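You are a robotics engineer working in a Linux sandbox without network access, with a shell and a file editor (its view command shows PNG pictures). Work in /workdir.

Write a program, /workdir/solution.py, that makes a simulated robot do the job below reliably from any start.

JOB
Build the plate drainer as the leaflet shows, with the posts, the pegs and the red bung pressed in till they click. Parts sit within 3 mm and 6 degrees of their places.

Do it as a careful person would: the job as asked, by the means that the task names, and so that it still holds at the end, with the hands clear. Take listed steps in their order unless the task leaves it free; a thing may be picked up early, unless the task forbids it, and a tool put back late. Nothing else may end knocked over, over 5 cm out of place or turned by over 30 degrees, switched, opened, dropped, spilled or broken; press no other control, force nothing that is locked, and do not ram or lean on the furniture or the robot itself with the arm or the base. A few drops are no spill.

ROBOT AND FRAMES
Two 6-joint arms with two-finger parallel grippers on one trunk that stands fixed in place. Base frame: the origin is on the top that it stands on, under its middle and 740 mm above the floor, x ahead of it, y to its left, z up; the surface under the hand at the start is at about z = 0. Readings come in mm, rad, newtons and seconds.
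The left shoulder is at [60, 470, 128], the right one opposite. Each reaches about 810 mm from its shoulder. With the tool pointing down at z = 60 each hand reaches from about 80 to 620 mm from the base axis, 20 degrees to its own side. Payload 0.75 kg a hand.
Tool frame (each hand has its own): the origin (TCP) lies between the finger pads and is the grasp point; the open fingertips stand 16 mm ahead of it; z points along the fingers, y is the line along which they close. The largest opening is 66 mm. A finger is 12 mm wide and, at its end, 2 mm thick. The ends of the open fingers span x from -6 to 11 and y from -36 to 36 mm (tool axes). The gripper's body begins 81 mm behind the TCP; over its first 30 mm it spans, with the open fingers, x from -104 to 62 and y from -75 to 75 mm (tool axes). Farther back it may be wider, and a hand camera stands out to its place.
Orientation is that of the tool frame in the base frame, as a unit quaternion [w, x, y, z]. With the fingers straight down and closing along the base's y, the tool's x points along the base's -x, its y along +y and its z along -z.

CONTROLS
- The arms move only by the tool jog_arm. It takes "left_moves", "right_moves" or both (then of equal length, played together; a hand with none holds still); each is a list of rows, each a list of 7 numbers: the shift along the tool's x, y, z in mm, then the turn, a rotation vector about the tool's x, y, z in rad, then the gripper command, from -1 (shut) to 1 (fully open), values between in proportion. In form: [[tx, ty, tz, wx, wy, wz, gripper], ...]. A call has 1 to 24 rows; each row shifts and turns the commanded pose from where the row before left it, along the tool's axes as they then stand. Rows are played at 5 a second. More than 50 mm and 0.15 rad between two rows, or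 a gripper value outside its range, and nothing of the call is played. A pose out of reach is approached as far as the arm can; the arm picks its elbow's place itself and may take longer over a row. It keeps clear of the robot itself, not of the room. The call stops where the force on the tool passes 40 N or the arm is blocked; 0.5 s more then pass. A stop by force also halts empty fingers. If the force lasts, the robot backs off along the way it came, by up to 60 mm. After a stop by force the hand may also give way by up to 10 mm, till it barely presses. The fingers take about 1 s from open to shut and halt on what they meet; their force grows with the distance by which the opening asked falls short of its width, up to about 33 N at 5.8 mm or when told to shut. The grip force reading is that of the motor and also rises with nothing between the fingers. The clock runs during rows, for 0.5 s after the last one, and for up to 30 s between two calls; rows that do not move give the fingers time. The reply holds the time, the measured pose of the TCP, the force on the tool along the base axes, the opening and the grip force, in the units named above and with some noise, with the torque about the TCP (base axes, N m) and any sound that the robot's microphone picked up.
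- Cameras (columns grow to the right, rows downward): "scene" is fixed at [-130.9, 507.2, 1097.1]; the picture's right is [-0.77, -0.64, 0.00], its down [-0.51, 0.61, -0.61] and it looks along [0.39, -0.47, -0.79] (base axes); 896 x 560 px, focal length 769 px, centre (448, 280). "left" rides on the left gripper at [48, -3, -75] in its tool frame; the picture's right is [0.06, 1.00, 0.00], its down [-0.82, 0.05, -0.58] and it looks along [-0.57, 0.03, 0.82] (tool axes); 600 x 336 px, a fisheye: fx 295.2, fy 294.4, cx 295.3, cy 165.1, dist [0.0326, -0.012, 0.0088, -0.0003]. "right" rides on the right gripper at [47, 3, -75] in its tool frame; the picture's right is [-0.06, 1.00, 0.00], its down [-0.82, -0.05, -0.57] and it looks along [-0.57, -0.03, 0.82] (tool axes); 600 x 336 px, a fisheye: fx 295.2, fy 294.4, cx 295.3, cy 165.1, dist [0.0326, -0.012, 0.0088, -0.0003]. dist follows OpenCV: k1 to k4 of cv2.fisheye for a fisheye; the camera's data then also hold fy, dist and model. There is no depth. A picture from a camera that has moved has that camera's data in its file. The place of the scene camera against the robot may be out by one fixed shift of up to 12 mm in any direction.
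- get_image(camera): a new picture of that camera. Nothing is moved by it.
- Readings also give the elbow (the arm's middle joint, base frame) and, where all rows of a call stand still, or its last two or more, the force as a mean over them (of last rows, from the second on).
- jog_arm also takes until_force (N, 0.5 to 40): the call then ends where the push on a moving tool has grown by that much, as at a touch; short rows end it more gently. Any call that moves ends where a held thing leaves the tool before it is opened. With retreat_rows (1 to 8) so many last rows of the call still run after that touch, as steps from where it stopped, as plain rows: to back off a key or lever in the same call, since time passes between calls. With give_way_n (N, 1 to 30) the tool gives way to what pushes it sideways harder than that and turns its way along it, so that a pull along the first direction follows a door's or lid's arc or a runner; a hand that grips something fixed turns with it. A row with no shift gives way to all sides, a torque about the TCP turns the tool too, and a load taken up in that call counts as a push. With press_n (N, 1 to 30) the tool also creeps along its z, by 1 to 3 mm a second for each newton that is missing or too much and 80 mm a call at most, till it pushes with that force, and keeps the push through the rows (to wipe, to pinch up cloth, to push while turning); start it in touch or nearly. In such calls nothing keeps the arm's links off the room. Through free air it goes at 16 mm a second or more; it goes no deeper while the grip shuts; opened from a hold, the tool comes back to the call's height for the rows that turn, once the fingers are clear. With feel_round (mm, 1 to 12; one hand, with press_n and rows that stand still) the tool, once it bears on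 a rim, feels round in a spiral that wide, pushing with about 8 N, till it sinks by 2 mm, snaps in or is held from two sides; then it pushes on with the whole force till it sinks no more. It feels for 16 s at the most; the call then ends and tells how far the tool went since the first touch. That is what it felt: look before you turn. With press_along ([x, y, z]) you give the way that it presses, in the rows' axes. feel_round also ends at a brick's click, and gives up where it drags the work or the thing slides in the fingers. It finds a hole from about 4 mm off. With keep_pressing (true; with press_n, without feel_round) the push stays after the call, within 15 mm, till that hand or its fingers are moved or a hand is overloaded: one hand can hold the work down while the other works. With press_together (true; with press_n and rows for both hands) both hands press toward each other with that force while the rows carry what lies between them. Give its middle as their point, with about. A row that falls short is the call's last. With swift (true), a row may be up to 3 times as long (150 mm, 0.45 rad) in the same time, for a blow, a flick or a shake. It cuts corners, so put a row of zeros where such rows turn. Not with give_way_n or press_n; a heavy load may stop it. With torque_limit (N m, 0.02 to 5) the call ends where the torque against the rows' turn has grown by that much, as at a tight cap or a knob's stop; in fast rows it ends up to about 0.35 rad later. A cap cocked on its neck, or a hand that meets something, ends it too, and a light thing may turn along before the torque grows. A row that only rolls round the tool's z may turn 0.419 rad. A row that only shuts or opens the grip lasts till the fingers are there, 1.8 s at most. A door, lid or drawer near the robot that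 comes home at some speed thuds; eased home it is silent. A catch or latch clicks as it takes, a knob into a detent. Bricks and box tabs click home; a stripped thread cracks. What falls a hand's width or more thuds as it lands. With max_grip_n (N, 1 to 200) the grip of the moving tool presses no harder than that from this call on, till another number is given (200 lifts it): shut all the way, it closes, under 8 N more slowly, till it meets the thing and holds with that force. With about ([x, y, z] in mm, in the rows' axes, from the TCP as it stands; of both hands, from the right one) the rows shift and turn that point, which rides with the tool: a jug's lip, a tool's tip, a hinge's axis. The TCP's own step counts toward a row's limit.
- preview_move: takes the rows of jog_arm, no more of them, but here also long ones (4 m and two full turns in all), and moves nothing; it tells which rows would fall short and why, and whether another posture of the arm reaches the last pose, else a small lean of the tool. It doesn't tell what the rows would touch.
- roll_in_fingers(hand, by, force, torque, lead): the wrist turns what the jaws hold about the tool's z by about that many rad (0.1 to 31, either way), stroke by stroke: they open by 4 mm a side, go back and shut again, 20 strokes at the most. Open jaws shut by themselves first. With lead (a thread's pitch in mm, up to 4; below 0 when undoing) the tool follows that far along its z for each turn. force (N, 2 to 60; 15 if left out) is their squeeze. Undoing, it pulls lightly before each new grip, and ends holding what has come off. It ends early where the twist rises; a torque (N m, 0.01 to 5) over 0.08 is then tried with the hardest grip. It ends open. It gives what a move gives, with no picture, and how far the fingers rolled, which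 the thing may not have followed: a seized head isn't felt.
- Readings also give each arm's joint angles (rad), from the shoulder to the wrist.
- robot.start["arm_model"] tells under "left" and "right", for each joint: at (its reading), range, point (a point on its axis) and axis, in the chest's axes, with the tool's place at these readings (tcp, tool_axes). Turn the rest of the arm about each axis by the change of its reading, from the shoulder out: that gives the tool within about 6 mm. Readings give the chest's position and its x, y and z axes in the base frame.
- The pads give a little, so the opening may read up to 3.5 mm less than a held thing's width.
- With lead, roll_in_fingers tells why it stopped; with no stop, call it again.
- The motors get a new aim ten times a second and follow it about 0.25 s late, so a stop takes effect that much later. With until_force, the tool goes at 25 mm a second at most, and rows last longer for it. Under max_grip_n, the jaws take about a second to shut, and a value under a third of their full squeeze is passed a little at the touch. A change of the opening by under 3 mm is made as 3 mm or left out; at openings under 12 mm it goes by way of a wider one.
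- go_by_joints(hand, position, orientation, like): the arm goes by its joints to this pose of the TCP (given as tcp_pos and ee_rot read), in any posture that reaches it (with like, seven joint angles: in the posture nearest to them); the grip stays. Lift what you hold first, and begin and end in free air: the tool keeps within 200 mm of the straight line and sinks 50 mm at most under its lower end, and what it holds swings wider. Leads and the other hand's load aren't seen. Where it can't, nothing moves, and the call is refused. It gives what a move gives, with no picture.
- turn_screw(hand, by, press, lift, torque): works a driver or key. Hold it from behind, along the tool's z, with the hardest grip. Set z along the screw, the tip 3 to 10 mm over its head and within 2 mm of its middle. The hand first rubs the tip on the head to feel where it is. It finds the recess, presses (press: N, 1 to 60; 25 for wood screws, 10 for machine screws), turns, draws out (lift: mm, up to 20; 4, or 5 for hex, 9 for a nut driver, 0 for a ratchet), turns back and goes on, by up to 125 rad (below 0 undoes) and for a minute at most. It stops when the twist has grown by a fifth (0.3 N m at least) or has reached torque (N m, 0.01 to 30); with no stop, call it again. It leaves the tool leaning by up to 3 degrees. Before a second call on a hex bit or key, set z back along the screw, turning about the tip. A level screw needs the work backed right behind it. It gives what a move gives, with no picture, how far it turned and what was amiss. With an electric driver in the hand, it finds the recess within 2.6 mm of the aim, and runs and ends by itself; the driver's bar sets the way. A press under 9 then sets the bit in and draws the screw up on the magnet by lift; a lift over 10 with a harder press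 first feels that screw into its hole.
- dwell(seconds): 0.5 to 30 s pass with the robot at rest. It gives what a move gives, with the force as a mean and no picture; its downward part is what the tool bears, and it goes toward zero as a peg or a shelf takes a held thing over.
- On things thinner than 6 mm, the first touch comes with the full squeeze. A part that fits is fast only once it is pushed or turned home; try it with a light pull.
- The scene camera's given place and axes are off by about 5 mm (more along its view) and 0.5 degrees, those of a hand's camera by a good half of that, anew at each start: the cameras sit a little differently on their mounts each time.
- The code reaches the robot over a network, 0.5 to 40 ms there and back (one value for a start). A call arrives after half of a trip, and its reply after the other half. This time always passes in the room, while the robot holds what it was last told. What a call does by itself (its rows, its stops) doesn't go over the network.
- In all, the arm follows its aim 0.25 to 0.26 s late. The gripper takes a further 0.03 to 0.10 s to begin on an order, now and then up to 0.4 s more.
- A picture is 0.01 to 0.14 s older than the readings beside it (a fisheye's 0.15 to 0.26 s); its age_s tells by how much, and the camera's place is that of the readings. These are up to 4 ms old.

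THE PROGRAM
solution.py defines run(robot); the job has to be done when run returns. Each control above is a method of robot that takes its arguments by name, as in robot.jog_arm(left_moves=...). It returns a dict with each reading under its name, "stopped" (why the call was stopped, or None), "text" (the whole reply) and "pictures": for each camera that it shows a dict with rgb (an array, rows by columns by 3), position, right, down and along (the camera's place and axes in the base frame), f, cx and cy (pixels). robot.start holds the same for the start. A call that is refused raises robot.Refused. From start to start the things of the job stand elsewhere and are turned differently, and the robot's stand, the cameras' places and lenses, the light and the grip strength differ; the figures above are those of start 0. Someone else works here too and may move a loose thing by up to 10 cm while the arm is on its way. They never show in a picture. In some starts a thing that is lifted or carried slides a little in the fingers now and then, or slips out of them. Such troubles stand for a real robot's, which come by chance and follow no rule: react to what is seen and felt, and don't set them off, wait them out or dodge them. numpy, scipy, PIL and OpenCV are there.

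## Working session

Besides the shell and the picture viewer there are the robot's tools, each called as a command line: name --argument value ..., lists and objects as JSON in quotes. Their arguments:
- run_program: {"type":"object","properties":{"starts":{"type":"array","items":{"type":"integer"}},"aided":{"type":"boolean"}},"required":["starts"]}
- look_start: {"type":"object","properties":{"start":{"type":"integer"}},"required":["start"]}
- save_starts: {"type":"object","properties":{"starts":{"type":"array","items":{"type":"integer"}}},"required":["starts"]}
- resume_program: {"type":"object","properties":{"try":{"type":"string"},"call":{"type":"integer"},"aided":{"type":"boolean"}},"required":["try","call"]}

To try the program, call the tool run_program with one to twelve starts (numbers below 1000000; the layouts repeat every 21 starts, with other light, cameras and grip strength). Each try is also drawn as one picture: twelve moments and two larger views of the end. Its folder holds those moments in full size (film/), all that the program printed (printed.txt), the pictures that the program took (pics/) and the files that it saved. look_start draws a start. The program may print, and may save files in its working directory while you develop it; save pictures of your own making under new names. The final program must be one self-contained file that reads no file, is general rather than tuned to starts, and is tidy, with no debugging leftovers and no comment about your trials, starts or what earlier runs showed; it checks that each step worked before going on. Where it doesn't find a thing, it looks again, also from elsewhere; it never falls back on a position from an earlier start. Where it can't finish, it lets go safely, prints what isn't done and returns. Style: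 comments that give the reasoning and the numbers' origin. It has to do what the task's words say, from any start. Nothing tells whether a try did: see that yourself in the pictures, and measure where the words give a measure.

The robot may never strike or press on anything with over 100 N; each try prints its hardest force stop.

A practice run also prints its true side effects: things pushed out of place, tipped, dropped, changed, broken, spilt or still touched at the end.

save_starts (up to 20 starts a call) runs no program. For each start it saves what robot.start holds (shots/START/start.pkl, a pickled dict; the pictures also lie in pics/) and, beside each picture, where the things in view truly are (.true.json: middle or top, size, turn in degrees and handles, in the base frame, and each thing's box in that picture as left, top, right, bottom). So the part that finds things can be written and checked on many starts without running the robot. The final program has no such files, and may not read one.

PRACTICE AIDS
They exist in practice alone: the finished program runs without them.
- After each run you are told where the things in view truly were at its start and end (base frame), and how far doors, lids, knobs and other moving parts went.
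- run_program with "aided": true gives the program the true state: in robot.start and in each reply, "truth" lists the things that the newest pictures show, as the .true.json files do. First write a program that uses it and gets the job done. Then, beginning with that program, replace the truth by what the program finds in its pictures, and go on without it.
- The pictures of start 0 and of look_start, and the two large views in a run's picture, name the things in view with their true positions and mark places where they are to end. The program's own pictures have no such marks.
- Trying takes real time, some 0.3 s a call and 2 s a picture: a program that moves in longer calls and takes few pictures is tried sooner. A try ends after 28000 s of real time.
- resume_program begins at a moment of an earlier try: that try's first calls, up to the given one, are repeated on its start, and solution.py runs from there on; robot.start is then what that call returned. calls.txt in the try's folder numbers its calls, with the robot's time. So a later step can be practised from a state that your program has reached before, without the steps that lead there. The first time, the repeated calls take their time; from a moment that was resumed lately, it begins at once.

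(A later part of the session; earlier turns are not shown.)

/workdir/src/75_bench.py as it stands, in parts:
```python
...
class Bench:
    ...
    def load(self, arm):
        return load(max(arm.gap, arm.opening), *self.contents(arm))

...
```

```bash
cd /workdir && cat src/80_handling.py
```

```text
# ---------------------------------------------------------------------------------------------
# Handling: taking a part, fitting it and pressing it home.
# ---------------------------------------------------------------------------------------------

class Lost(Trouble):
    """A thing is not where the chart has it."""

    def __init__(self, thing, why):
        super().__init__(f"the {thing.kind.name} {why}")
        self.thing = thing


class Seat:
    """Where a part belongs: a pose on a holder, `depth` mm below the mouth that it enters."""

    def __init__(self, kind, holder, where, depth):
        self.kind, self.holder, self.where, self.depth = kind, holder, where, depth

    @property
    def place(self):
        return self.where if self.holder is None else self.holder.place @ self.where

    def misfit(self, part):
        """How far the part's tips are from their places, sideways and upward, and its tilt."""
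        off = inverse(self.place) @ part.place
        tips = min((moved(off @ turn, self.kind.tips) - self.kind.tips for turn in self.kind.turns),
                   key=lambda miss: abs(miss).max())
        return np.hypot(tips[:, 0], tips[:, 1]).max(), tips[:, 2].max(), tilt(off)


class Handler(Bench):
    CLEAR = 20.0        # parts are lifted this far above what they stood in

    def look(self, arm, *things, least=0.45):
        photo = arm.photograph()
        return [self.see(photo, thing, least) for thing in things]

    def jostle(self, thing, mm):
        """Allow for a thing that stands on the table having been pushed a little."""
        self.chart.loosen(thing, flat(mm, mm / 3))

    def slacken(self, part, mm):
        """Allow for a held part having slid between the pads, and turned about its grasp."""
        lever = carry(inverse(part.seat) @ shift(PAD_X, 0, 8))
        about_x = 1.5 * mm if part.kind is HOOP else 0.4 * mm
        self.chart.loosen(part, lever @ spread(np.array([1, 0.3, 1]) * mm, np.array([about_x, 1.5 * mm, 0.4 * mm])) @ lever.T)

    def reach_for(self, arm, part, grasp, turn):
        """Bring the open hand to a grasp on a part, which is measured anew from close by."""
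        def goal(back):
            return part.place @ turn @ grasp.tool @ shift(z=-back)

        arm.open_to(grasp.opening)
        self.travel(arm, arm.solve(goal(STANDOFF)))
        for _ in range(3):
            self.locate(arm, part)
            if np.linalg.norm(pose_error(goal(STANDOFF), arm.place)[:3]) < 8:
                break
            self.travel(arm, arm.solve(goal(STANDOFF)))
        arm.go(goal(14), speed=100)
        arm.go(goal(5), speed=60)
        arm.settle(goal(0), 1.2, tries=3)
        return six_of(inverse(goal(0)) @ arm.place)

    def locate(self, arm, part):
        """Measure a part, and what it stands in, in a new picture."""
        photo = arm.photograph()
        for mm in (1.5, 10):
            if isinstance(part.root.holder, Arm):
                self.slacken(part, mm / 2)
            else:
                self.jostle(part.root, mm)
            if self.see(photo, part.root, 0.45):
                if part is not part.root:
                    self.see(photo, part, 0.45)
                return
        raise Lost(part.root, "is not where it was seen")

    def pick(self, arm, part, grasp, turn):
        giver, source = part.holder if isinstance(part.holder, Arm) else None, part.root
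        rise = self.rise(part)
        miss = self.reach_for(arm, part, grasp, turn)
        arm.open_to(0)
        # The pads give a little: the gap reads up to 3.5 mm less than the part's width.
        if not max(grasp.width - 3.5, 0.7) < arm.gap < grasp.width + 2.5:
            self.withdraw(arm, grasp)
            raise Lost(source, "did not come between the fingers")
        part.holder, part.seat = arm, shift(-miss[0], 0, -miss[2]) @ inverse(grasp.tool)
        self.chart.enter(part, spread(0.3, 0.3))
        self.slacken(part, 1.5)
        if giver:
            self.withdraw(giver, giver.grasp)
            self.park(giver)
        else:
            arm.go(shift(z=rise) @ arm.place, speed=60)
        if source is not part:
            self.jostle(source, 2)
        arm.grasp = grasp

    def rise(self, part):
        """How far a part has to be lifted to be clear of what it stands in."""
        if not isinstance(part.holder, Thing):
            return self.CLEAR + 10
        return self.CLEAR + {HOOP: 28, DIVIDER: 20 if part.holder.kind is STAND else 82}.get(part.kind, 18)

    def withdraw(self, arm, grasp):
        arm.open_to(grasp.opening)
        arm.go(arm.place @ shift(z=-STANDOFF), speed=80)

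    def watch(self, watcher, part):
        """Put a hand where its camera sees most of a part that the other hand holds."""
        def worth(angles):
            photo = watcher.imagine(angles)
            view = inverse(photo.camera) @ part.place
            points = photo.edges(part.kind.shape, view, self.in_front(photo, [part]))[0]
            low = points[:, 2] < 45
            return (low.sum() + 0.3 * len(points)) / np.linalg.norm(view[:3, 3])

        foot = part.place[:3, 3]
        options = [angles for distance in (210, 280, 370, 470)
                   for angles in islice(self.viewpoints(watcher, foot, distance, (25, 40, 52, 64), berth=45), 8)]
        for angles in sorted(options, key=worth, reverse=True)[:3]:
            try:
                return self.travel(watcher, angles)
            except Trouble:
                continue

    def lower(self, arm, part, goal, depth):
        """Lead the part's tips into the mouth. Returns False if they come to rest on its rim."""
        def miss():
            off = moved(part.place, part.kind.tips) - moved(goal(depth) @ part.seat, part.kind.tips)
            return np.hypot(off[:, 0], off[:, 1]).max(), off[:, 2].mean()

        # All steps go downward, so that the joints' friction stays the same from one to the next.
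        for height in (10, 7, 5, 3.5, 2.5, 1.8):
            arm.go(goal(depth + height), speed=50)
            if height <= 5 and miss()[0] < 0.6:
                break
        free = arm.push
        for height in (1, -1.5, -4, -6.5):
            arm.go(goal(depth + height), speed=50)
            if miss()[1] < -3.5 or arm.push > free + 5:
                break
        return miss()[1] < min(-3.5, 0) or depth < 10

    def press(self, arm, most, travel):
        """Push down till a click, till so many newtons, or till the tool has sunk by `travel`."""
        reference, arm.sounds, before = arm.place, "", (arm.command.copy(), arm.lead.copy())
        for _ in range(12):
            arm.bear_down(reference, min(6, most + 1 - arm.push))
            if "snap" in arm.sounds or arm.push > most - 1 or reference[2, 3] - arm.place[2, 3] > travel:
                break
        # Take the load off before the fingers open, or the hand would drop as they do.
        for _ in range(3):
            if arm.push > 6:
                arm.bear_down(reference, 2 - arm.push)
        arm.lead = arm.command - arm.angles
        return "snap" in arm.sounds

    def fit(self, arm, part, seat):
        """Put the held part into its seat. Returns whether a click was heard."""
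        kind, depth, watcher = part.kind, seat.depth, self.other(arm)
        visits = self.space(arm).visits(seat.place, kind, arm.grasp, part.seat, depth + self.CLEAR)
        if not visits:
            raise Trouble(f"the {kind.name} can't be fitted as it is held")

        def goal(height):
            return shift(z=height) @ seat.place @ visits[0][1] @ inverse(part.seat)

        self.travel(arm, arm.solve(goal(depth + self.CLEAR)))
        self.watch(watcher, part)
        clicked = False
        for attempt in range(6):
            self.jostle(seat.holder.root, 1)
            self.slacken(part, 1.5)
            holders = [seat.holder.root, seat.holder] if seat.holder is not seat.holder.root else [seat.holder]
            self.look(arm, *holders, part, least=0.35)
            self.look(watcher, *holders, part, least=0.35)
            arm.go(goal(depth + 14), speed=60)
            self.look(arm, *holders, part, least=0.35)
            if self.lower(arm, part, goal, depth):
                break
            arm.go(goal(depth + self.CLEAR), speed=60)
        else:
            raise Trouble(f"the {kind.name} does not go in")
        height = arm.place[2, 3] - goal(0)[2, 3]
        stop = 6 if kind.presses else 1
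        if height > stop + 1:
            arm.go(shift(z=stop - height) @ arm.place, speed=60)
        if kind.presses:
            clicked = self.press(arm, 33, 13)
        part.holder, part.seat = seat.holder, seat.where @ visits[0][1]
        self.chart.enter(part, spread((0.7, 0.7, 3), 1.2))
        self.withdraw(arm, arm.grasp)
        return clicked

    def inspect(self, part, seat):
        self.jostle(seat.holder.root, 2)
        seen = [self.look(arm, seat.holder.root, part)[1] for arm in self.arms]
        return any(seen), seat.misfit(part)

    def press_home(self, arm, part):
        """Bear on a part that stands in its socket with the fingers' ends."""
        grasp, turn = self.best(self.holds(arm, part, part.place, 0, part.kind.presses))
        self.reach_for(arm, part, grasp, turn)
        arm.open_to(0)
        clicked = self.press(arm, 36, 16)
        self.withdraw(arm, grasp)
        return clicked

    def holds(self, arm, part, place, rise, grasps):
        """Those of the grasps that work on the part if it stands at a place: {grasp: (cost, turn)}."""
        space, found = self.space(arm, part), {}
        for grasp in grasps:
            for cost, turn in space.visits(place, part.kind, grasp, inverse(grasp.tool), rise)[:1]:
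                found[grasp] = grasp.cost + cost, turn
        return found

    @staticmethod
    def best(holds):
        grasp = min(holds, key=lambda g: holds[g][0])
        return grasp, holds[grasp][1]
```

```bash
cd /workdir && cat rec.py x0.py x1.py fake.py ov.py; head -c 1500 xt.py
```

```text
class Rec:
    """Development wrapper: records every call and reply."""
    def __init__(s,robot):
        import time
        s._r=robot;s.start=robot.start;s.Refused=robot.Refused;s.log=[('start',{},s._strip(robot.start))];s._t=time.time()
    def _strip(s,o):
        o=dict(o);o['pictures']={c:{k:v for k,v in p.items() if k!='rgb'} for c,p in o.get('pictures',{}).items()};return o
    def __getattr__(s,n):
        def f(**k):
            o=getattr(s._r,n)(**k);s.log.append((n,k,s._strip(o)))
            for c,p in o.get('pictures',{}).items():
                import cv2,os
                os.makedirs('im',exist_ok=True);cv2.imwrite(f'im/{len(s.log)-1:04d}_{c}.png',p['rgb'][...,::-1])
            return o
        return f
    def save(s):
        import pickle,time
        pickle.dump(s.log,open('log.pkl','wb'));print('real time',round(time.time()-s._t),'from',time.strftime('%H:%M:%S',time.gmtime(s._t)))
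import os,time,pickle,traceback
np.set_printoptions(suppress=True,linewidth=200,precision=2)
_LOG=[None]
def note(*a):
    if _LOG[0] is None:_LOG[0]=open('trace.txt','w',buffering=1)
    print(*a,file=_LOG[0])
_see=Bench.see
def _see2(B,ph,t,*a,**k):
    g,d=B.chart.guess(ph,t);m=B.measure;box=[]
    B.measure=lambda *x:(box.append(m(*x)),box[-1])[1]
    try:ok=_see(B,ph,t,*a,**k)
    finally:del B.measure
    f=box[-1];e=six_of(inverse(g)@f.place)
    note(f'   [{ph.n}] {ph.arm.side[0]} {t.kind.name} n={f.count} s={f.support:.2f}',e[:3].round(1),(e[3:]/DEG).round(1),'' if ok else 'REJECTED')
    ph.shown=getattr(ph,'shown',[])+[t];snap(B,ph,ph.shown);return ok
Bench.see=_see2
_photo=Arm.photograph
def _photo2(a):
    p=_photo(a);p.n=len(a.robot.log)-1;return p
Arm.photograph=_photo2
def snap(B,ph,things):
    os.makedirs('ov',exist_ok=True)
    pickle.dump(dict(side=ph.arm.side,cam=ph.camera,clear=cv2.imencode('.png',ph.clear)[1],things=[(t.kind.name,t.place,t in things or t.holder in things and t.holder.kind in PACKED) for t in B.things]),open(f'ov/{ph.n:04d}.pkl','wb'))
_REF=[None]
_play=Arm.play
def _play2(a,commands,**k):
    try:_play(a,commands,**k)
    finally:
        o=a.robot.log[-1][2];said=' | '.join(l for l in o['text'].split('\n') if not l.startswith(('left','right','clock','chest')))
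        if _REF[0] and _REF[0][0] is a:
            e=_REF[0][1]();note(f'    {len(a.robot.log)-1}',e.round(1),'F',np.array(o.get(a.side+'_mean force',o[a.side+'_contact_force'])).round(1),'gap',a.gap,'lag',((a.command-a.angles)*1e3).round().astype(int),said)
        elif said:note(f'    {len(a.robot.log)-1}',a.side,said)
Arm.play=_play2
def traced(cls,name,ref=None):
    f=getattr(cls,name)
    def g(B,*a,**k):
        def d(x):
            if isinstance(x,(Thing,Seat)):return x.kind.name
            if isinstance(x,Arm):return x.side
            if isinstance(x,Grasp):return 'grasp'+str([(K.grasps+K.offers+K.presses).index(x) for K in KINDS_ if x in K.grasps+K.offers+K.presses])
            return x if isinstance(x,(int,float,str)) else ''
        R=B.right.robot;note('>',name,*map(d,a),f'#{len(R.log)}',f"t={[o['clock'] for _,_,o in R.log[-40:] if 'clock' in o][-1]}")
        old=_REF[0]
        if ref:_REF[0]=ref(B,*a)
        try:
            r=f(B,*a,**k)
            if r is not None:note('<',name,r if not isinstance(r,(Thing,Seat)) else r.place[:3,3])
            return r
        except Trouble as e:note('! ',name,e);raise
        finally:_REF[0]=old
    setattr(cls,name,g)
KINDS_=[k for k in list(globals().values()) if isinstance(k,Kind)]
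def _lower_ref(B,arm,part,goal,depth):
    return arm,lambda:(moved(part.place,part.kind.tips[:2])-moved(goal(depth)@part.seat,part.kind.tips[:2])).ravel()
def _press_ref(B,arm,*a):
    r=arm.place;return arm,lambda:pose_error(arm.place,r)*(1,1,1,57,57,57)
traced(Handler,'lower',_lower_ref);traced(Handler,'press',_press_ref)
for n_ in('pick','reach_for','fit','inspect','press_home'):traced(Handler,n_)
ROOMS={0:((723,-578,1),(547,-168,1)),1:((746,-637,0),(551,-221,0.4)),14:((721,-592,0),(525,-185,0))}
def run(robot):
    robot=Rec(robot)
    n=int(os.getcwd().split('start')[-1].split('_')[0])
    try: go(robot,n)
    except Exception:
        note(traceback.format_exc());print(traceback.format_exc()[-200:])
    finally: robot.save()
def seeded(robot,n):
    B=Handler(robot);L,R=B.arms
    for a in B.arms:a.find_fingers(robot.start['pictures'][a.side])
    T={}
    for name,x,y,yaw in TRUE[n%21]:T.setdefault(name,[]).append(on_table(x,y,yaw*DEG))
    r,l=ROOMS[n%21]
    B.add(ROOM,on_table(*r[:2],r[2]*DEG),flat(10,1));B.add(LEAFLET,on_table(*l[:2],l[2]*DEG),flat(10,1))
    base=B.add(BASE,T['drainer base'][0],flat(1,.3))
    h=T['plate hoop'];c=np.mean([t[:3,3] for t in h],0)
    stand=B.add(STAND,pose(c,h[0][:3,:3]),flat(5,1.5));block=B.add(BLOCK,T['corner post'][0]@shift(45,20),flat(5,2))
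    for H in(stand,block):
        for k,s in PACKED[H.kind]:B.add(k,s,spread(.2,.3),H)
    for name,k in(('spoon caddy',CADDY),('drain bung',BUNG),('long rail',LONG_RAIL),('short rail',SHORT_RAIL)):
        for t in T.get(name,[]):B.add(k,t,flat(5,2))
    B.park(L)
    for arm in(R,L):
        if arm is L:B.park(R)
        used=[]
        for k in range(5):
            c=moved(base.place,(-60 if arm is L else (0,-40,40,0,60)[k],0,16))
            for q in B.viewpoints(arm,c,(340,290,260,300,240)[k]+(40 if arm is L else 0),rolls=(0,) if k==0 else(-22,0,22)):
                if all(np.linalg.norm((q-u)*(1,1,1,1,1,.5))>0.75 for u in used):break
            used.append(q);B.travel(arm,q);B.look(arm,base)
    B.park(L)
    return B,base,stand,block
def job(B,part,seat):
    R=B.right
    try:
        fin=B.holds(R,part,seat.place,seat.depth+20,part.kind.grasps);src=B.holds(R,part,part.place,B.rise(part),fin)
        if not src:note('== no hold',part.kind.name);return
        note('==',part.kind.name)
        B.pick(R,part,*B.best({g:(c+fin[g][0],t) for g,(c,t) in src.items()}))
        c=B.fit(R,part,seat);r=B.inspect(part,seat);B.park(B.left)
        for _ in range(2):
            if part.kind.presses and not c:c=B.press_home(R,part);r=B.inspect(part,seat)
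        print(part.kind.name,c,r[0],np.array(r[1]))
    except Lost as e:
        print(e)
def go(robot,n):
    B,base,stand,block=seeded(robot,n);R=B.right;k=n//21%2
    def close(t,z):
        B.travel(R,next(B.viewpoints(R,t.place[:3,3]+(0,0,z),230)));B.look(R,t)
    if k==0:
        for p in B.all(BUNG):job(B,p,Seat(BUNG,base,shift(*DRAIN,9),7))
        close(block,40)
        for p,s in zip(B.all(PEG),PEG_SOCKETS):job(B,p,Seat(PEG,base,shift(*s,8),18))
        for p,s in zip(B.all(POST),CORNERS):job(B,p,Seat(POST,base,shift(*s,10),18))
        for p,y in zip(B.all(LONG_RAIL),(84,-84)):job(B,p,Seat(LONG_RAIL,base,shift(0,y,98),22))
    else:
        for i in range(6):job(B,B.all(HOOP)[i],Seat(HOOP,base,shift(HOOP_XS[i],0,8),24))
        c=B.all(CADDY)[0];close(c,40);job(B,c,Seat(CADDY,base,shift(*FENCE,FLOOR),16))
"""Kinematic stand-in for the robot, to catch crashes before a real try."""
import pickle,numpy as np,sys,os,time
ns={};exec(open('/workdir/solution.py').read(),ns);globals().update({k:v for k,v in ns.items() if k[0]!='_'})
FG=[5]
class Fake:
    class Refused(Exception):pass
    def __init__(s,n):
        s.start=pickle.load(open(f'/workdir/shots/{n%21}/start.pkl','rb'));s.A={d:Arm(s,d) for d in('left','right')};s.o=dict(s.start,pictures={},stopped=None,text='')
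    def jog_arm(s,**k):
        for d,a in s.A.items():
            for r in k.get(d+'_moves',[]):
                assert np.linalg.norm(r[:3])<=50 and np.linalg.norm(r[3:6])<=.15
                g=a.chain.forward(a.angles)[0]@nudge(np.array(r[:6]))
                for _ in range(5):t,J=a.chain.slopes(a.angles);a.angles=a.angles+np.linalg.lstsq(J,pose_error(g,t),rcond=None)[0]
                s.o[d+'_finger_gap']=max(33*(r[6]+1),FG[0])
            t=a.chain.forward(a.angles)[0];q=Rotation.from_matrix(t[:3,:3]).as_quat()
            s.o[d+'_tcp_pos']=t[:3,3];s.o[d+'_ee_rot']=[q[3],*q[:3]];s.o[d+'_joint angles']=np.insert(a.angles,2,0)
        return dict(s.o)
    def get_image(s,camera):
        a=s.A[camera];c=a.chain.forward(a.angles)[0]@a.given_mount
        return dict(text='',pictures={camera:dict(s.start['pictures'][camera],rgb=np.zeros((336,600,3),np.uint8),position=c[:3,3],right=c[:3,0],down=c[:3,1],along=c[:3,2])})
_s=Bench.see
Bench.see=lambda B,ph,t,*a,**k:(_s(B,ph,t,*a,**k),True)[1]
_r=Handler.reach_for
def _r2(B,arm,part,g,t):
    FG[0]=max(g.width-1,0);return _r(B,arm,part,g,t)
Handler.reach_for=_r2
if __name__=='__main__':
    n=int(sys.argv[1]);os.makedirs(f'/tmp/f_start{n}',exist_ok=True);os.chdir(f'/tmp/f_start{n}');ns['run'](Fake(n))
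"""ov.py RUN n1 n2 ... : overlays of the chart on the run's pictures. n may be n:x0,y0,x1,y1"""
from dv import *
KINDS={k.name:k for k in list(globals().values()) if isinstance(k,Kind)}
def loadov(run,n,log=None):
    log=log or pickle.load(open(run+'/log.pkl','rb'));d=pickle.load(open(f'{run}/ov/{n:04d}.pkl','rb'))
    c=dict(log[n][2]['pictures'][d['side']]);c['rgb']=cv2.imread(f"{run}/im/{n:04d}_{d['side']}.png")[...,::-1]
    ph=Photo(c);ph.clear=cv2.imdecode(d['clear'],0);ph.cam=d['cam'];ph.number=n
    return ph,[(KINDS[k],p,s) for k,p,s in d['things']]
def show(run,n,crop=None,w=900,draw=True,log=None):
    ph,T=loadov(run,n,log);crop=crop or (0,0,600,336);s=w/(crop[2]-crop[0])
    im=cv2.resize((255*(np.clip(ph.rgb,0,255)/255)**.75).astype(np.uint8),None,fx=s,fy=s,interpolation=cv2.INTER_CUBIC)[...,::-1].copy()
    items=[(k.shape,inverse(ph.cam)@p) for k,p,_ in T]
    for (k,p,on),it in zip(T,items):
        if not(on and draw):continue
        _,px,nn,_,_=ph.edges(*it,[x for x in items if x is not it])
        for a,b in zip(px,nn):
            a=(a+.5)*s-.5;t=b[::-1]*(1,-1)*max(1,s*.4);cv2.line(im,tuple(((a-t)*16).astype(int)),tuple(((a+t)*16).astype(int)),(0,255,0) if k.name in('base','stand','block') else (255,0,255),1,cv2.LINE_AA,4)
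    im=im[int(crop[1]*s):int(crop[3]*s),int(crop[0]*s):int(crop[2]*s)].copy();cv2.putText(im,f'{run[5:]} {n}',(3,16),0,.55,(0,255,255),1);return im
if __name__=='__main__':
    ims=[];crop=None;w=800;cols=2;draw=True
    for a in sys.argv[1:]:
        if a.startswith('runs'):run=a.rstrip('/');log=pickle.load(open(run+'/log.pkl','rb'))
        elif a.startswith('c='):crop=tuple(map(int,a[2:].split(','))) if a[2:] else None
        elif a.startswith('w='):w=int(a[2:]);cols=1800//w
        elif a.startswith('d='):draw=a=='d=1'
        else:ims.append(show(run,int(a),crop,w,draw,log))
    tile(ims,'a',cols)
TRUE={0: [('drainer base', 411.0, -190.0, -86.0), ('plate hoop', 358.0, 160.0, -92.0), ('plate hoop', 357.0, 130.0, -92.0), ('plate hoop', 356.0, 100.0, -92.0), ('plate hoop', 355.0, 70.0, -92.0), ('plate hoop', 354.0, 40.0, -92.0), ('plate hoop', 353.0, 10.0, -92.0), ('spoon caddy', 456.0, -456.0, -56.0), ('caddy divider', 359.0, 190.0, -2.0), ('long rail', 153.0, -71.0, 76.0), ('short rail', 383.0, 251.0, -6.0), ('long rail', 226.0, -340.0, -90.0), ('short rail', 476.0, 90.0, -91.0), ('drain bung', 625.0, 110.0, -159.0), ('corner post', 279.0, -411.0, -65.0), ('corner post', 298.0, -452.0, -65.0)], 1: [('drainer base', 404.0, -223.0, -90.0), ('plate hoop', 401.0, 131.0, -110.0), ('plate hoop', 391.0, 103.0, -110.0), ('plate hoop', 381.0, 75.0, -110.0), ('plate hoop', 370.0, 47.0, -110.0), ('plate hoop', 360.0, 19.0, -110.0), ('plate hoop', 350.0, -10.0, -110.0), ('spoon caddy', 451.0, -516.0, -106.0), ('caddy divider', 411.0, 160.0, -20.0), ('long rail', 135.0, -191.0, 56.0), ('short rail', 248.0, 49.0, -95.0), ('long rail', 316.0, -603.0, -9.0), ('short rail', 500.0, 77.0, -88.0), ('drain bung', 575.0, 170.0, -70.0), ('corner post', 206.0, -451.0, -57.0), ('corner post',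 230.0, -489.0, -57.0)], 2: [('drainer base', 410.0, -184.0, -90.0), ('plate hoop', 342.0, 186.0, -84.0), ('plate hoop', 345.0, 156.0, -84.0), ('plate hoop', 348.0, 126.0, -84.0), ('plate hoop', 351.0, 96.0, -84.0), ('plate hoop', 354.0, 66.0, -84.0), ('plate hoop', 357.0, 36.0, -84.0), ('spoon caddy', 457.
```

View /workdir/start0/pics/000_scene.png

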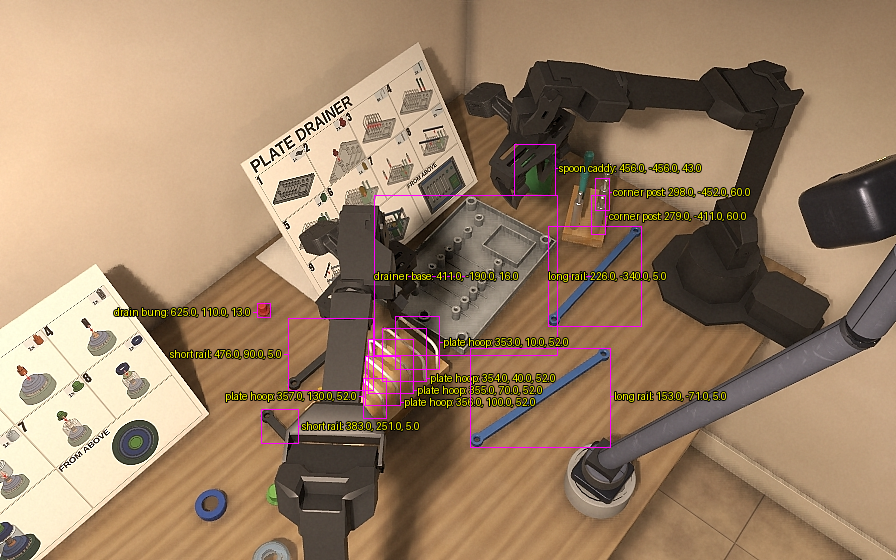

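View /workdir/v/lay.png

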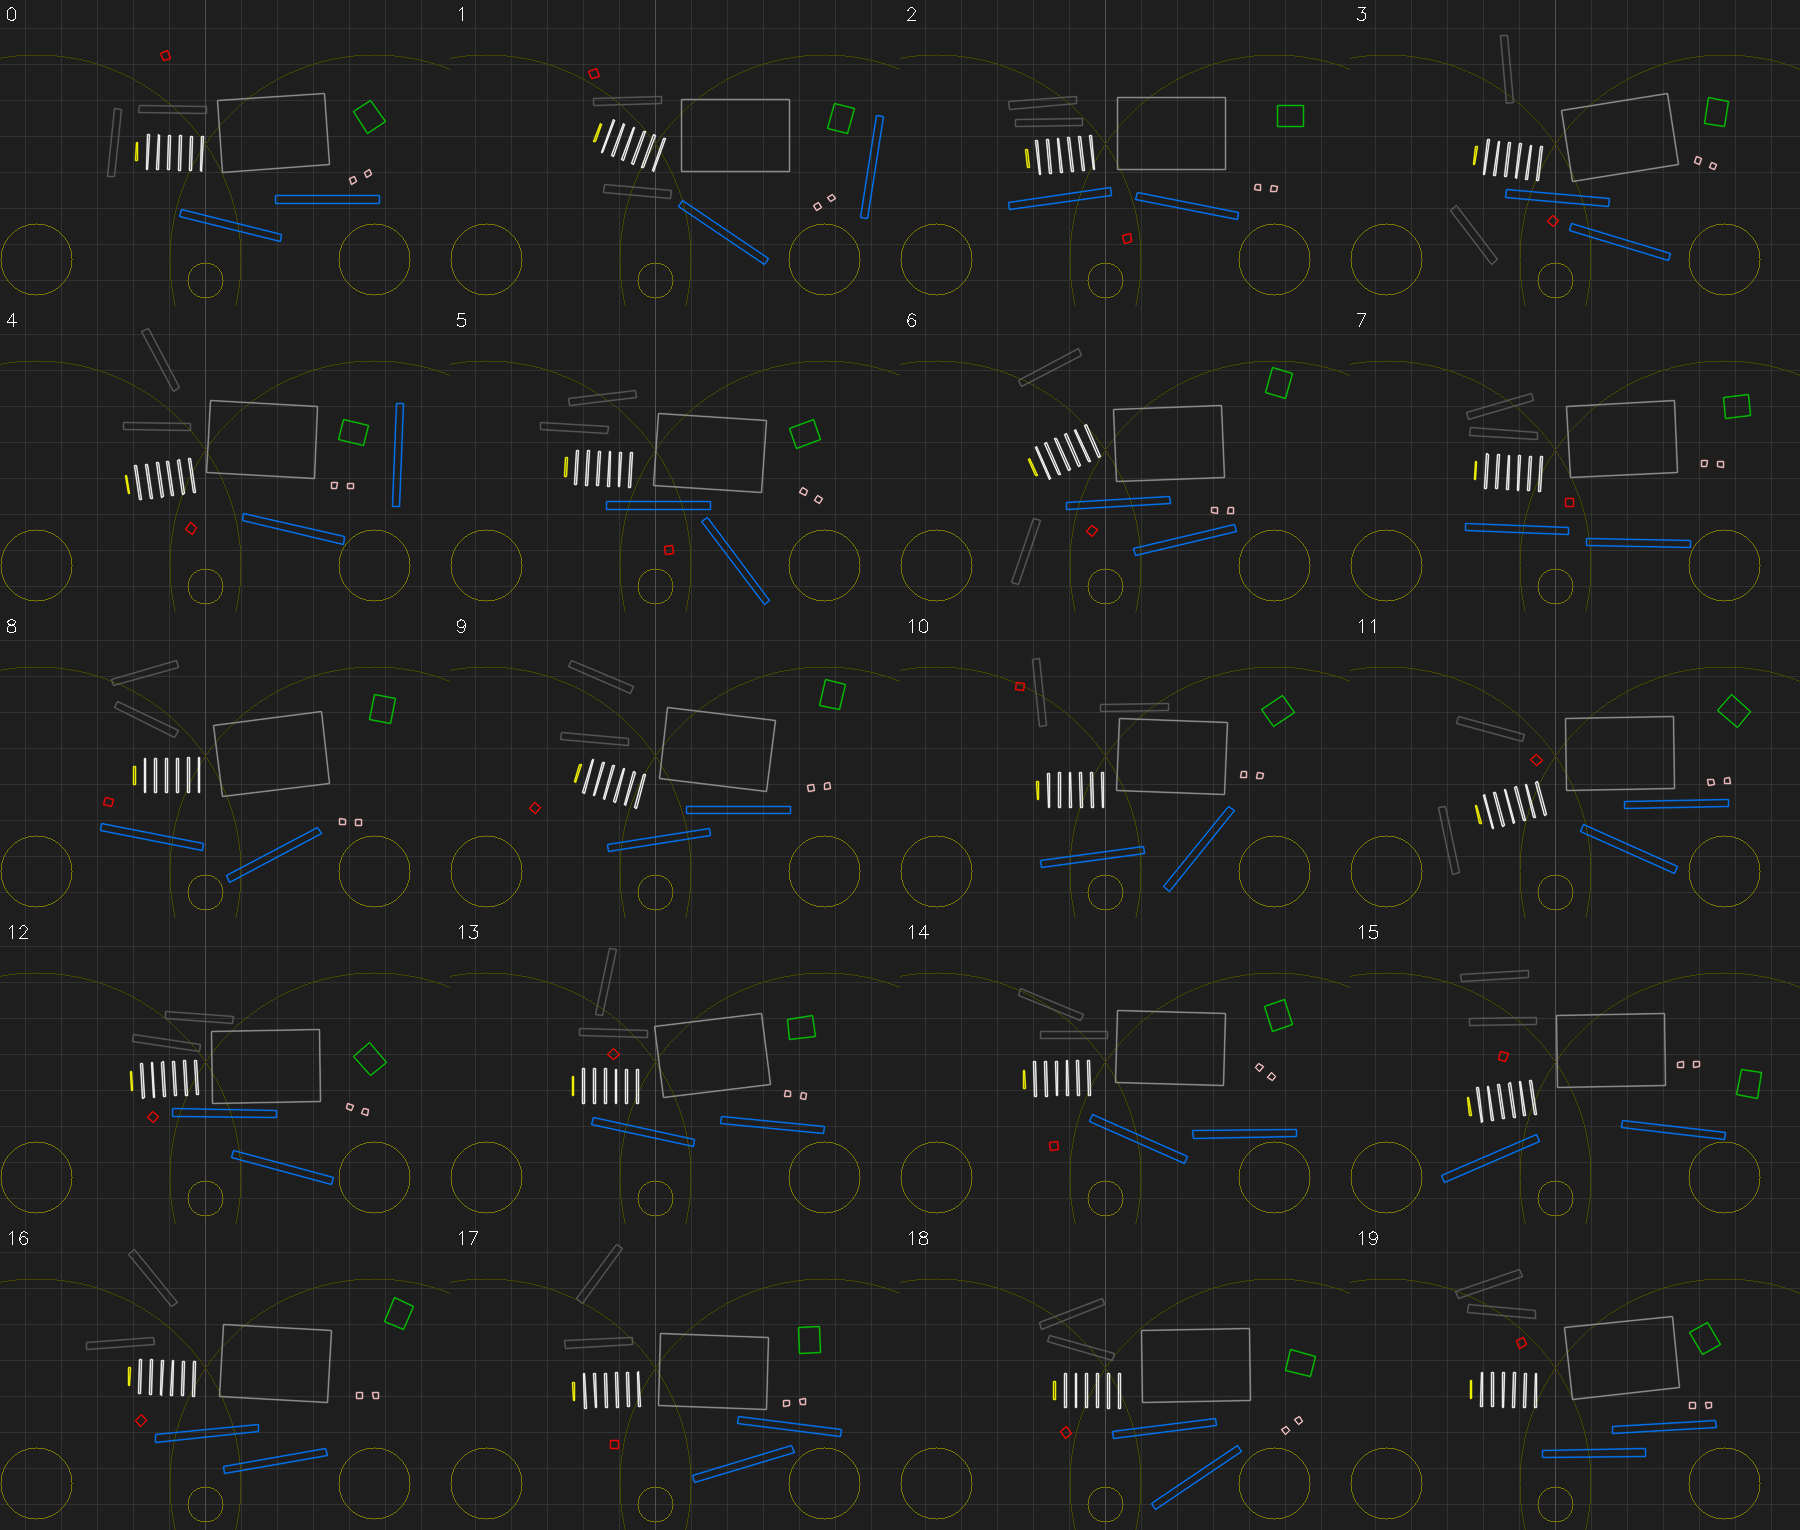

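```bash
cd /workdir && git add -A src *.py *.sh >/dev/null 2>&1; git commit -qm "state after run 011" ; ls runs; cat dv.py; cat jl.py; cat an9.py an10.py
```

```text
002_start1
003_start0
004_start0
005_start0
006_start0
006_start1
007_start0
007_start1
007_start14
008_start0
008_start1
008_start2
008_start3
008_start4
008_start5
009_start0
009_start1
009_start2
009_start3
009_start4
009_start5
010_start0
010_start14
010_start21
010_start35
010_start42
010_start56
011_start0
011_start14
011_start21
011_start22
011_start35
011_start43
"""Offline helpers."""
import glob,json,pickle,time,sys
for _f in sorted(glob.glob('/workdir/src/*.py')): exec(compile(open(_f).read(),_f,'exec'))
np.set_printoptions(suppress=True,linewidth=200,precision=2)
def loadpic(png):
    c=json.load(open(png[:-4]+'.json'));c['rgb']=cv2.imread(png)[...,::-1];return c
def campose(c): return pose(c['position'],Rotation.from_matrix(np.array([c['right'],c['down'],c['along']]).T).as_matrix())
def toolpose(o,side):
    q=o[side+'_ee_rot'];return pose(o[side+'_tcp_pos'],Rotation.from_quat([*q[1:],q[0]]).as_matrix())
def runpics(run):
    log=pickle.load(open(run+'/log.pkl','rb'));last=log[0][2];out=[]
    for i,(n,k,o) in enumerate(log):
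        if 'left_tcp_pos' in o:last=o
        if n=='get_image':
            c=dict(o['pictures'][k['camera']]);c['rgb']=cv2.imread(f"{run}/im/{i:04d}_{k['camera']}.png")[...,::-1]
            out.append((i,k['camera'],c,last))
    return out
def overlay(ph,items,s=3,crop=None,gamma=0.8,mask=True):
    im=cv2.resize((255*(np.clip(ph.rgb,0,255)/255)**gamma).astype(np.uint8),None,fx=s,fy=s,interpolation=cv2.INTER_CUBIC)[...,::-1].copy()
    if mask:
        cs,_=cv2.findContours(cv2.resize(ph.clear,None,fx=s,fy=s,interpolation=cv2.INTER_NEAREST),cv2.RETR_LIST,cv2.CHAIN_APPROX_SIMPLE);cv2.drawContours(im,cs,-1,(255,0,255),1)
    for it in items:
        sh,pl=it[:2];oth=[x[:2] for x in items if x is not it]
        p,px,n,c,num=ph.edges(sh,pl,oth)
        oe=it[2][num] if len(it)>2 and it[2] is not None else np.ones(len(num))
        for a,b,w in zip(px,n,oe):
            a=(a+0.5)*s-0.5;t=b[::-1]*(1,-1)*max(1,s*0.7)
            cv2.line(im,tuple(((a-t)*16).astype(int)),tuple(((a+t)*16).astype(int)),(0,255,0) if w>0.3 else (0,0,255),1,cv2.LINE_AA,4)
    if crop:im=im[int(crop[1]*s):int(crop[3]*s),int(crop[0]*s):int(crop[2]*s)]
    return im
def tile(ims,out,cols=2):
    h=max(i.shape[0] for i in ims);w=max(i.shape[1] for i in ims);M=np.zeros((h*((len(ims)+cols-1)//cols),w*min(cols,len(ims)),3),np.uint8)
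    for k,i in enumerate(ims):M[k//cols*h:k//cols*h+i.shape[0],k%cols*w:k%cols*w+i.shape[1]]=i
    cv2.imwrite('/workdir/v/'+out+'.png',M)
def triang(obs):
    A=np.zeros((3,3));b=np.zeros(3)
    for o,d in obs:
        M=np.eye(3)-np.outer(d,d);A+=M;b+=M@o
    return np.linalg.solve(A,b)
def bundle(build,par,views,free,doubt,iters=4,reach=3.0,shared=False,psig=2.0,verbose=True):
    """views: list of dict(ph,place,guess,others,arg). Refines model parameters and poses together."""
    par=dict(par);hold=np.linalg.inv(doubt);nf=len(free)
    for it in range(iters):
        nv=1 if shared else len(views);H=np.zeros((nf+6*nv,)*2);g=np.zeros(nf+6*nv);sup=[];res=[]
        cache={}
        for k,v in enumerate(views):
            arg=v.get('arg',())
            if arg not in cache:cache[arg]=(build(par,*arg),[build({**par,n:par[n]+1e-3},*arg) for n in free])
            sh,shs=cache[arg];ph=v['ph'];pl=v['place'];eye=inverse(pl)[:3,3]
            p,px,n,c,num=ph.edges(sh,pl,v.get('others',()))
            if len(p)<6:continue
            rows=np.einsum('ni,nij->nj',n,ph.slopes(pl,p));J=np.zeros((len(p),len(g)))
            for j,s2 in enumerate(shs):
                if len(s2.samples)!=len(sh.samples):continue
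                p2,_,_,_,n2=s2.facing(eye);full=np.full((len(sh.samples),3),np.nan);full[n2]=p2
                J[:,j]=np.nan_to_num(dots(rows[:,:3],(full[num]-p)/1e-3))
            o=nf+(0 if shared else 6*k);J[:,o:o+6]=rows
            wh,cl=ph.crossings(px,n,c,reach);w=cl*np.exp(-0.5*(wh/(reach*0.45))**2);b=np.arange(len(p)),w.argmax(1);w=w[b];r=wh[b]
            H+=(J.T*w)@J;g+=J.T@(w*r);sup.append(w.mean());res.append(np.sqrt((w*r*r).sum()/w.sum()))
            oe=np.full(len(sh.samples),np.nan);oe[num]=w;v['on']=oe
            if not shared or k==0:H[o:o+6,o:o+6]+=hold;g[o:o+6]-=hold@six_of(inverse(v['guess'])@pl)
        H[:nf,:nf]+=np.eye(nf)/psig**2;d=np.linalg.solve(H+1e-9*np.eye(len(H)),g)
        for j,n in enumerate(free):par[n]+=d[j]
        for k,v in enumerate(views):o=nf+(0 if shared else 6*k);v['place']=v['place']@nudge(d[o:o+6])
    sd=np.sqrt(np.diag(np.linalg.inv(H+1e-9*np.eye(len(H))))[:nf])
    if verbose:print('support %.2f rms %.2f'%(np.mean(sup),np.mean(res)),' '.join(f'{n}={par[n]:.2f}({s:.2f})' for n,s in zip(free,sd)))
    return par
def nominal_ik(chain,goal,q):
    q=q.copy()
    for _ in range(30):
        t,J=chain.slopes(q);e=pose_error(goal,t)
        if abs(e).max()<1e-6:break
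        q+=np.linalg.lstsq(J,e,rcond=None)[0]
    return q
def fake_robot(run):
    log=pickle.load(open(run+'/log.pkl','rb'))
    class Fake:
        start=dict(log[0][2]);start['pictures']={s:loadpic(f'{run}/pics/000_{s}.png') for s in('left','right')}
        def get_image(s,camera):return {'pictures':{camera:s.pic}}
    return Fake(),log
def joint_log(run,side):
    """per jog call: index, rows' joint commands, measured angles, reply"""
    rob,log=fake_robot(run);A=Arm(rob,side);cmd=A.angles.copy();out=[]
    for i,(n,k,o) in enumerate(log):
        if n!='jog_arm' or side+'_moves' not in k:continue
        T=A.chain.forward(cmd)[0];cs=[]
        for r in k[side+'_moves']:
            T=T@nudge(np.array(r[:6]));cmd=nominal_ik(A.chain,T,cmd);cs.append(cmd)
        A.read(o);out.append((i,np.array(cs),A.angles.copy(),o,k))
        if o['stopped']:cmd=A.angles.copy()
    return out
def plot(series,w=600,h=260,title=''):
    im=np.full((h,w,3),255,np.uint8);al=np.concatenate([np.asarray(s,float) for s in series]);lo,hi=al.min(),al.max();hi+=1e-9
    cols=[(0,0,0),(0,0,255),(255,0,0),(0,150,0),(200,0,200),(0,160,200),(120,120,120)]
    for s,c in zip(series,cols):
        pts=np.c_[np.linspace(10,w-10,len(s)),h-10-(np.asarray(s)-lo)/(hi-lo)*(h-30)]
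        cv2.polylines(im,[(pts*16).astype(np.int32)],False,c,1,cv2.LINE_AA,4)
        for p in pts:cv2.circle(im,tuple(p.astype(int)),2,c,-1)
    cv2.putText(im,f'{title} [{lo:.1f},{hi:.1f}]',(5,14),0,0.45,(0,0,0));return im
def replay(run,verbose=False):
    rob,log=fake_robot(run);A={s:Arm(rob,s) for s in('left','right')}
    for a in A.values():a.find_fingers(rob.start['pictures'][a.side])
    ch=Chart(list(A.values()));ch.put('base',on_table(395,-200,-90*DEG),30,6);S=[];P={}
    for i,cam,c,o in runpics(run):
        if cam=='scene':continue
        a=A[cam];a.read(o);q=a.angles.copy();rob.pic=c;ph=a.photograph();P[i]=ph;ph.number=i
        g,d=ch.guess(ph,'base');f=ph.search(BASE,g,d);e=six_of(inverse(g)@f.place)
        ok=ch.absorb(ph,'base',f) if f.support>0.55 and f.count>150 else None
        if verbose:print(i,cam,'sup %.2f'%f.support,f.count,e[:3],e[3:]/DEG,ok,(ph.angles-q)*1e3)
        if ok:S.append((ph,'base',f))
        if len(S) in(5,10) and ok:ch.rework(S)
    ch.rework(S)
    for ph in P.values():ph.cam=ch.camera(ph);ph.maps={}
    return rob,A,ch,P
def views():
    D=pickle.load(open('/workdir/views.pkl','rb'));out={}
    for n,(P,T) in D.items():
        Q={}
        for i,d in P.items():
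            p=Photo.__new__(Photo);p.__dict__=dict(d,rgb=d['rgb'].astype(np.float32));Q[i]=p
        out[n]=(Q,T)
    return out
def crop_at(ph,point,half=(110,80),s=4,items=(),gamma=.7):
    c=ph.project(moved(inverse(ph.cam),point));x=int(np.clip(c[0]-half[0],0,600-2*half[0]));y=int(np.clip(c[1]-half[1],0,336-2*half[1]))
    im=overlay(ph,list(items),s,(x,y,x+2*half[0],y+2*half[1]),gamma,False).copy();cv2.putText(im,f'{ph.number} @{x},{y}',(3,16),0,.55,(0,255,255),1);return im
from dv import *
run,side,a,b=sys.argv[1],sys.argv[2],int(sys.argv[3]),int(sys.argv[4])
rob,log=fake_robot(run);A=Arm(rob,side)
for i,cs,q,o,k in joint_log(run,side):
    if a<=i<=b:print(i,len(cs),np.array(o[side+'_tcp_pos']),'q',q,'lag',((cs[-1]-q)*1e3).round(),'F',o[side+'_contact_force'],o[side+'_finger_gap'],o['stopped'] or '')
from dv import *
D={}
for run in sorted(glob.glob('runs/011_*')):
    rob,log=fake_robot(run);A=Arm(rob,'right');J=joint_log(run,'right');rows=[]
    for (i0,c0,q0,o0,k0),(i,c,q,o,k) in zip(J,J[1:]):
        T,ax,pt=A.chain.forward(q);out=T[:3,3]-100*T[:3,2]-pt;lev=(out[:,0]*ax[:,1]-out[:,1]*ax[:,0])/400
        rows.append(dict(i=i,q0=q0,q=q,c0=c0[-1],c=c[-1],cs=c,lev=lev,F=np.array(o['right_contact_force']),gap=o['right_finger_gap'],n=len(c),clock=o['clock']))
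    D[run]=rows
pickle.dump(D,open('fr.pkl','wb'))
ims=[]
for run in('runs/011_start35','runs/011_start0','runs/011_start21'):
    R=D[run]
    for j in range(6):
        im=np.full((230,300,3),255,np.uint8)
        for v in(-20,-10,0,10,20):cv2.line(im,(0,int(115-v*2.6)),(300,int(115-v*2.6)),(200,200,200) if v else (120,120,120))
        for r in R:
            d=r['q'][j]-r['q0'][j]
            if abs(d)<2e-3 or r['F'][2]>6.5:continue
            if r['n']>3:continue
            x=(r['lev'][j]+.5)/2.2 if j in(1,2,3,4) else r['i']/420
            cv2.circle(im,(int(x*300),int(115-(r['c'][j]-r['q'][j])*2600)),2,(0,0,255) if d>0 else (255,0,0),-1)
        cv2.putText(im,f'{run[9:]} j{j}',(3,14),0,.45,(0,0,0));ims.append(im)
tile(ims,'a',6)
from dv import *
D=pickle.load(open('fr.pkl','rb'))
rob,log=fake_robot('runs/011_start21');A=Arm(rob,'right')
R=[r for r in D['runs/011_start21'] if 70<r['i']<125]
for r in R:
    if r['n']>3:print('--');continue
    T,J=A.chain.slopes(r['q']);dq=r['q']-r['q0'];dc=r['c']-r['c0']
    print(r['i'],'dc',(dc*1e3).round().astype(int),'dq',(dq*1e3).round().astype(int),'lag',((r['c']-r['q'])*1e3).round().astype(int),'cart',(J@(r['c']-r['q'])*(1,1,1,1e3,1e3,1e3)).round(1))bash: git: command not found
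```

```bash
cd /workdir && mkdir -p old/src_011 && cp src/* old/src_011/ && python3 an10.py; python3 - <<'E'
import pickle
log=pickle.load(open('/workdir/runs/011_start21/log.pkl','rb'))
print(log[100][0],log[100][1]);print(log[100][2]['text'])
E
```

```text
--
72 dc [  6  22 -16   3 -22   0] dq [  6  21  -1   0 -22  -2] lag [  1  -3  11   9 -19  -4] cart [-0.5  2.4 -0.7 14.7 -0.3 -1.5]
73 dc [  2   8  15   5 -12   4] dq [  0   1  23  10 -31   0] lag [ 2  4  2  5 -1  0] cart [-1.8  0.7 -2.7 -1.7  6.8  1.3]
74 dc [  1   7 -33  -7  23   1] dq [  3   7 -27  -5  23   2] lag [ 1  3 -4  2 -1 -1] cart [-0.   1.2 -0.4  2.8  0.3  1.1]
75 dc [0 0 0 0 0 0] dq [ 1  5 -9 -6  7  0] lag [-1 -2  5  8 -8 -1] cart [-0.5  1.2 -0.   8.4  3.7 -2.5]
--
--
81 dc [  5  24  14 -23 -26  16] dq [  3   3   5 -15 -22   7] lag [ 5  8  2 -6 -4  8] cart [-0.8  1.2 -4.7 -9.8  3.9 -2.4]
83 dc [  3   1  18  -4 -15   2] dq [  8   4  11  -9 -10  16] lag [ 0  5  9 -1 -8 -6] cart [-0.  -0.4 -5.1 -4.2  1.6  3.2]
84 dc [ -8 -24  14  10 -14 -23] dq [ -8   0  24  11 -21 -28] lag [  0 -18  -1  -2  -2  -1] cart [  0.6  -0.4   8.9  11.1 -18.4   0.7]
85 dc [  6   0 -16  -8   5  15] dq [  4  -1 -10  -9   2  17] lag [  1 -18  -7  -1   1  -3] cart [  0.6   0.9  10.4  14.  -20.4   5. ]
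86 dc [ -4  24  18   7  -9 -14] dq [ -2   1  11   6  -4 -17] lag [-1  6 -1  0 -4  0] cart [ 1.2  0.2 -2.4 -1.4  0.8 -2.2]
87 dc [ 4  2  0 -5 -4 13] dq [ 0  4  0 -1 -4  9] lag [ 3  3 -1 -4 -4  5] cart [ 0.2  1.  -1.6 -3.2 -2.1 -1.9]
88 dc [  1 -24   1   0  -3  -7] dq [0 0 0 0 0 0] lag [  4 -21   1  -4  -7  -2] cart [ -0.2   1.2   9.4  13.4 -24.1   4.6]
89 dc [ 1 -1  3  0 -5 -2] dq [ 0  0  0  0 -1  0] lag [  5 -21   4  -4 -10  -5] cart [ -0.5   1.3   8.7  13.8 -25.3   6.3]
90 dc [  1  24   9   3 -11  -4] dq [  3   0   7   0 -14  -7] lag [ 2  4  5  0 -7 -2] cart [-0.5  0.6 -3.2 -1.6  0.9  1.6]
91 dc [ -6 -34 -60  -7  71  25] dq [ -1  -4 -53  -3  63  21] lag [ -3 -26  -1  -4   1   2] cart [  0.7  -1.9  12.6  13.3 -22.4  -3.9]
94 dc [ -4   0  24  11 -17 -14] dq [ -7  -1   4   7  -3 -11] lag [  0 -26  18   0 -13  -2] cart [ -1.6  -1.7   6.5  11.6 -16.9  -3. ]
96 dc [  6  26  22   0 -21  -1] dq [  1   0  25   0 -21   0] lag [  5   0  16   0 -13  -3] cart [-2.4  0.8 -4.6 -2.1  0.9  2.9]
97 dc [ 2  3  5  1 -9 -3] dq [ 2  2  7  0 -9 -2] lag [  5   1  14   0 -13  -4] cart [-2.   1.  -4.6 -1.1  0.1  4. ]
98 dc [ 0  3  3  1 -6 -3] dq [ 0  5  2  0 -7 -1] lag [  4  -1  15   2 -12  -6] cart [-2.5  0.7 -3.9 -0.   0.6  5.7]
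99 dc [ -3 -27   5   2  -3  -3] dq [ -1 -11  20   1 -14  -4] lag [  1 -17   0   2  -1  -6] cart [ -0.7   0.8   8.2  13.8 -15.    6.1]
100 dc [  0  33 -24   1  16   0] dq [  0   8 -13   6   9  -4] lag [  1   7 -11  -2   5  -2] cart [ 1.2  1.3 -0.2 -1.7 -1.5  5.8]
101 dc [  0   2  13  -8 -11   4] dq [ 2  8 -4 -9  2  0] lag [-1  1  5 -1 -8  2] cart [ 0.8 -0.2 -2.2 -0.8 -2.  -4.7]
102 dc [  0 -29   7   7  -8   2] dq [ 0  0  0  7 -7  1] lag [ -1 -27  12  -1 -10   2] cart [ -0.5  -1.3   9.1  13.3 -19.7  -5.9]
103 dc [-2 -3 13 -5 -9 -7] dq [ -1  -7  16  -4 -15  -3] lag [ -2 -23   9  -2  -4  -2] cart [ -0.3  -2.2   8.1   9.3 -16.2  -1.6]
104 dc [-2 28  3  6 -1  0] dq [ 0  0  4  6 -5  0] lag [-4  4  7 -3  1 -2] cart [-0.  -2.8 -4.4 -9.3  7.4 -1.1]
105 dc [-1  7  4 -6 -3 -2] dq [ -2   7   3   0  -1 -11] lag [-3  4  8 -8 -1  7] cart [  0.3  -3.2  -5.1 -14.2   5.9  -7.4]
106 dc [  0  14  36   8 -48 -14] dq [  0  20  30   1 -42 -12] lag [-2 -1 15 -2 -8  5] cart [-0.7 -2.6 -3.9 -6.3  4.4 -9.1]
107 dc [0 0 0 0 0 0] dq [-1  0  3  0 -2  2] lag [-1 -1 11 -2 -6  3] cart [-0.6 -1.9 -3.  -4.9  3.  -6.4]
--
112 dc [0 0 0 0 0 0] dq [-1 -3 -5  1  2  0] lag [ -2 -17  -2  -1  -2  -1] cart [  0.8  -1.    8.2  11.4 -17.3  -1.8]
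--
--
116 dc [  4  15 -24  -6  -8   2] dq [  0  22 -32  -8   5   0] lag [  3  -5   8   2 -13   4] cart [-1.7  2.   0.5  9.2 -1.6 -0.5]
117 dc [  0   3  27   8 -20   1] dq [  2   1  30   2 -28   2] lag [ 1 -2  5  8 -5  3] cart [-1.9  1.2 -0.   6.9  6.7 -2.3]
118 dc [ -3   2 -18   3  16  -6] dq [ 0  0 -5  1  9  2] lag [-2  0 -7 10  2 -5] cart [-0.1  1.4  2.8  9.6  4.5  2.4]
119 dc [ -2   2  -5   2 -10  -3] dq [ -3   2 -10   8 -10  -5] lag [-2  0 -3  4  1 -2] cart [0.3 0.2 1.1 3.4 2.2 0.2]
120 dc [0 0 0 0 0 0] dq [-1  0  0  2  0 19] lag [ -1   0  -3   2   1 -21] cart [ 0.3  0.3  1.3  0.6 -5.3 19.3]
--
--
jog_arm {'right_moves': [[-3.4520537904014077, -0.3680742740554024, 8.05324983794307, 0.012608769704268902, 0.02006583822971336, 0.0031167868457723843, -1.0], [0.0, 0.0, 0.0, 0.0, 0.0, 0.0, -1.0]]}
clock: 124.3
left_tcp_pos: [292.9, -50.3, 77.7]
left_ee_rot: [0.476, 0.313, 0.799, -0.196]
left_contact_force: [-0.3, 1.5, 1.7]
left_ft_torque: [0.01, -0.09, 0.03]
left_finger_gap: 66.0
left_grasp_force: 0.0
left_joint angles: [1.311, 0.463, 0.0, 1.831, -1.874, 0.503, 2.211]
left_elbow: [107.9, 289.1, 369.9]
right_tcp_pos: [390.7, -126.4, 143.8]
right_ee_rot: [-0.072, -0.008, 0.984, 0.162]
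right_contact_force: [-8.4, -6.3, -3.1]
right_ft_torque: [0.03, -0.14, -0.05]
right_finger_gap: 3.6
right_grasp_force: 33.2
right_joint angles: [0.661, 0.36, 0.0, 1.401, 0.36, 1.311, 0.564]
right_elbow: [187.0, -371.1, 388.0]
right joints allow a turn about the tool's z of: [2.443, -3.491]
chest position: [-0.1, -0.2, 128.1]
chest axes: [[1.0, 0.0, 0.0], [0.0, 1.0, 0.0], [0.0, 0.0, 1.0]]
```

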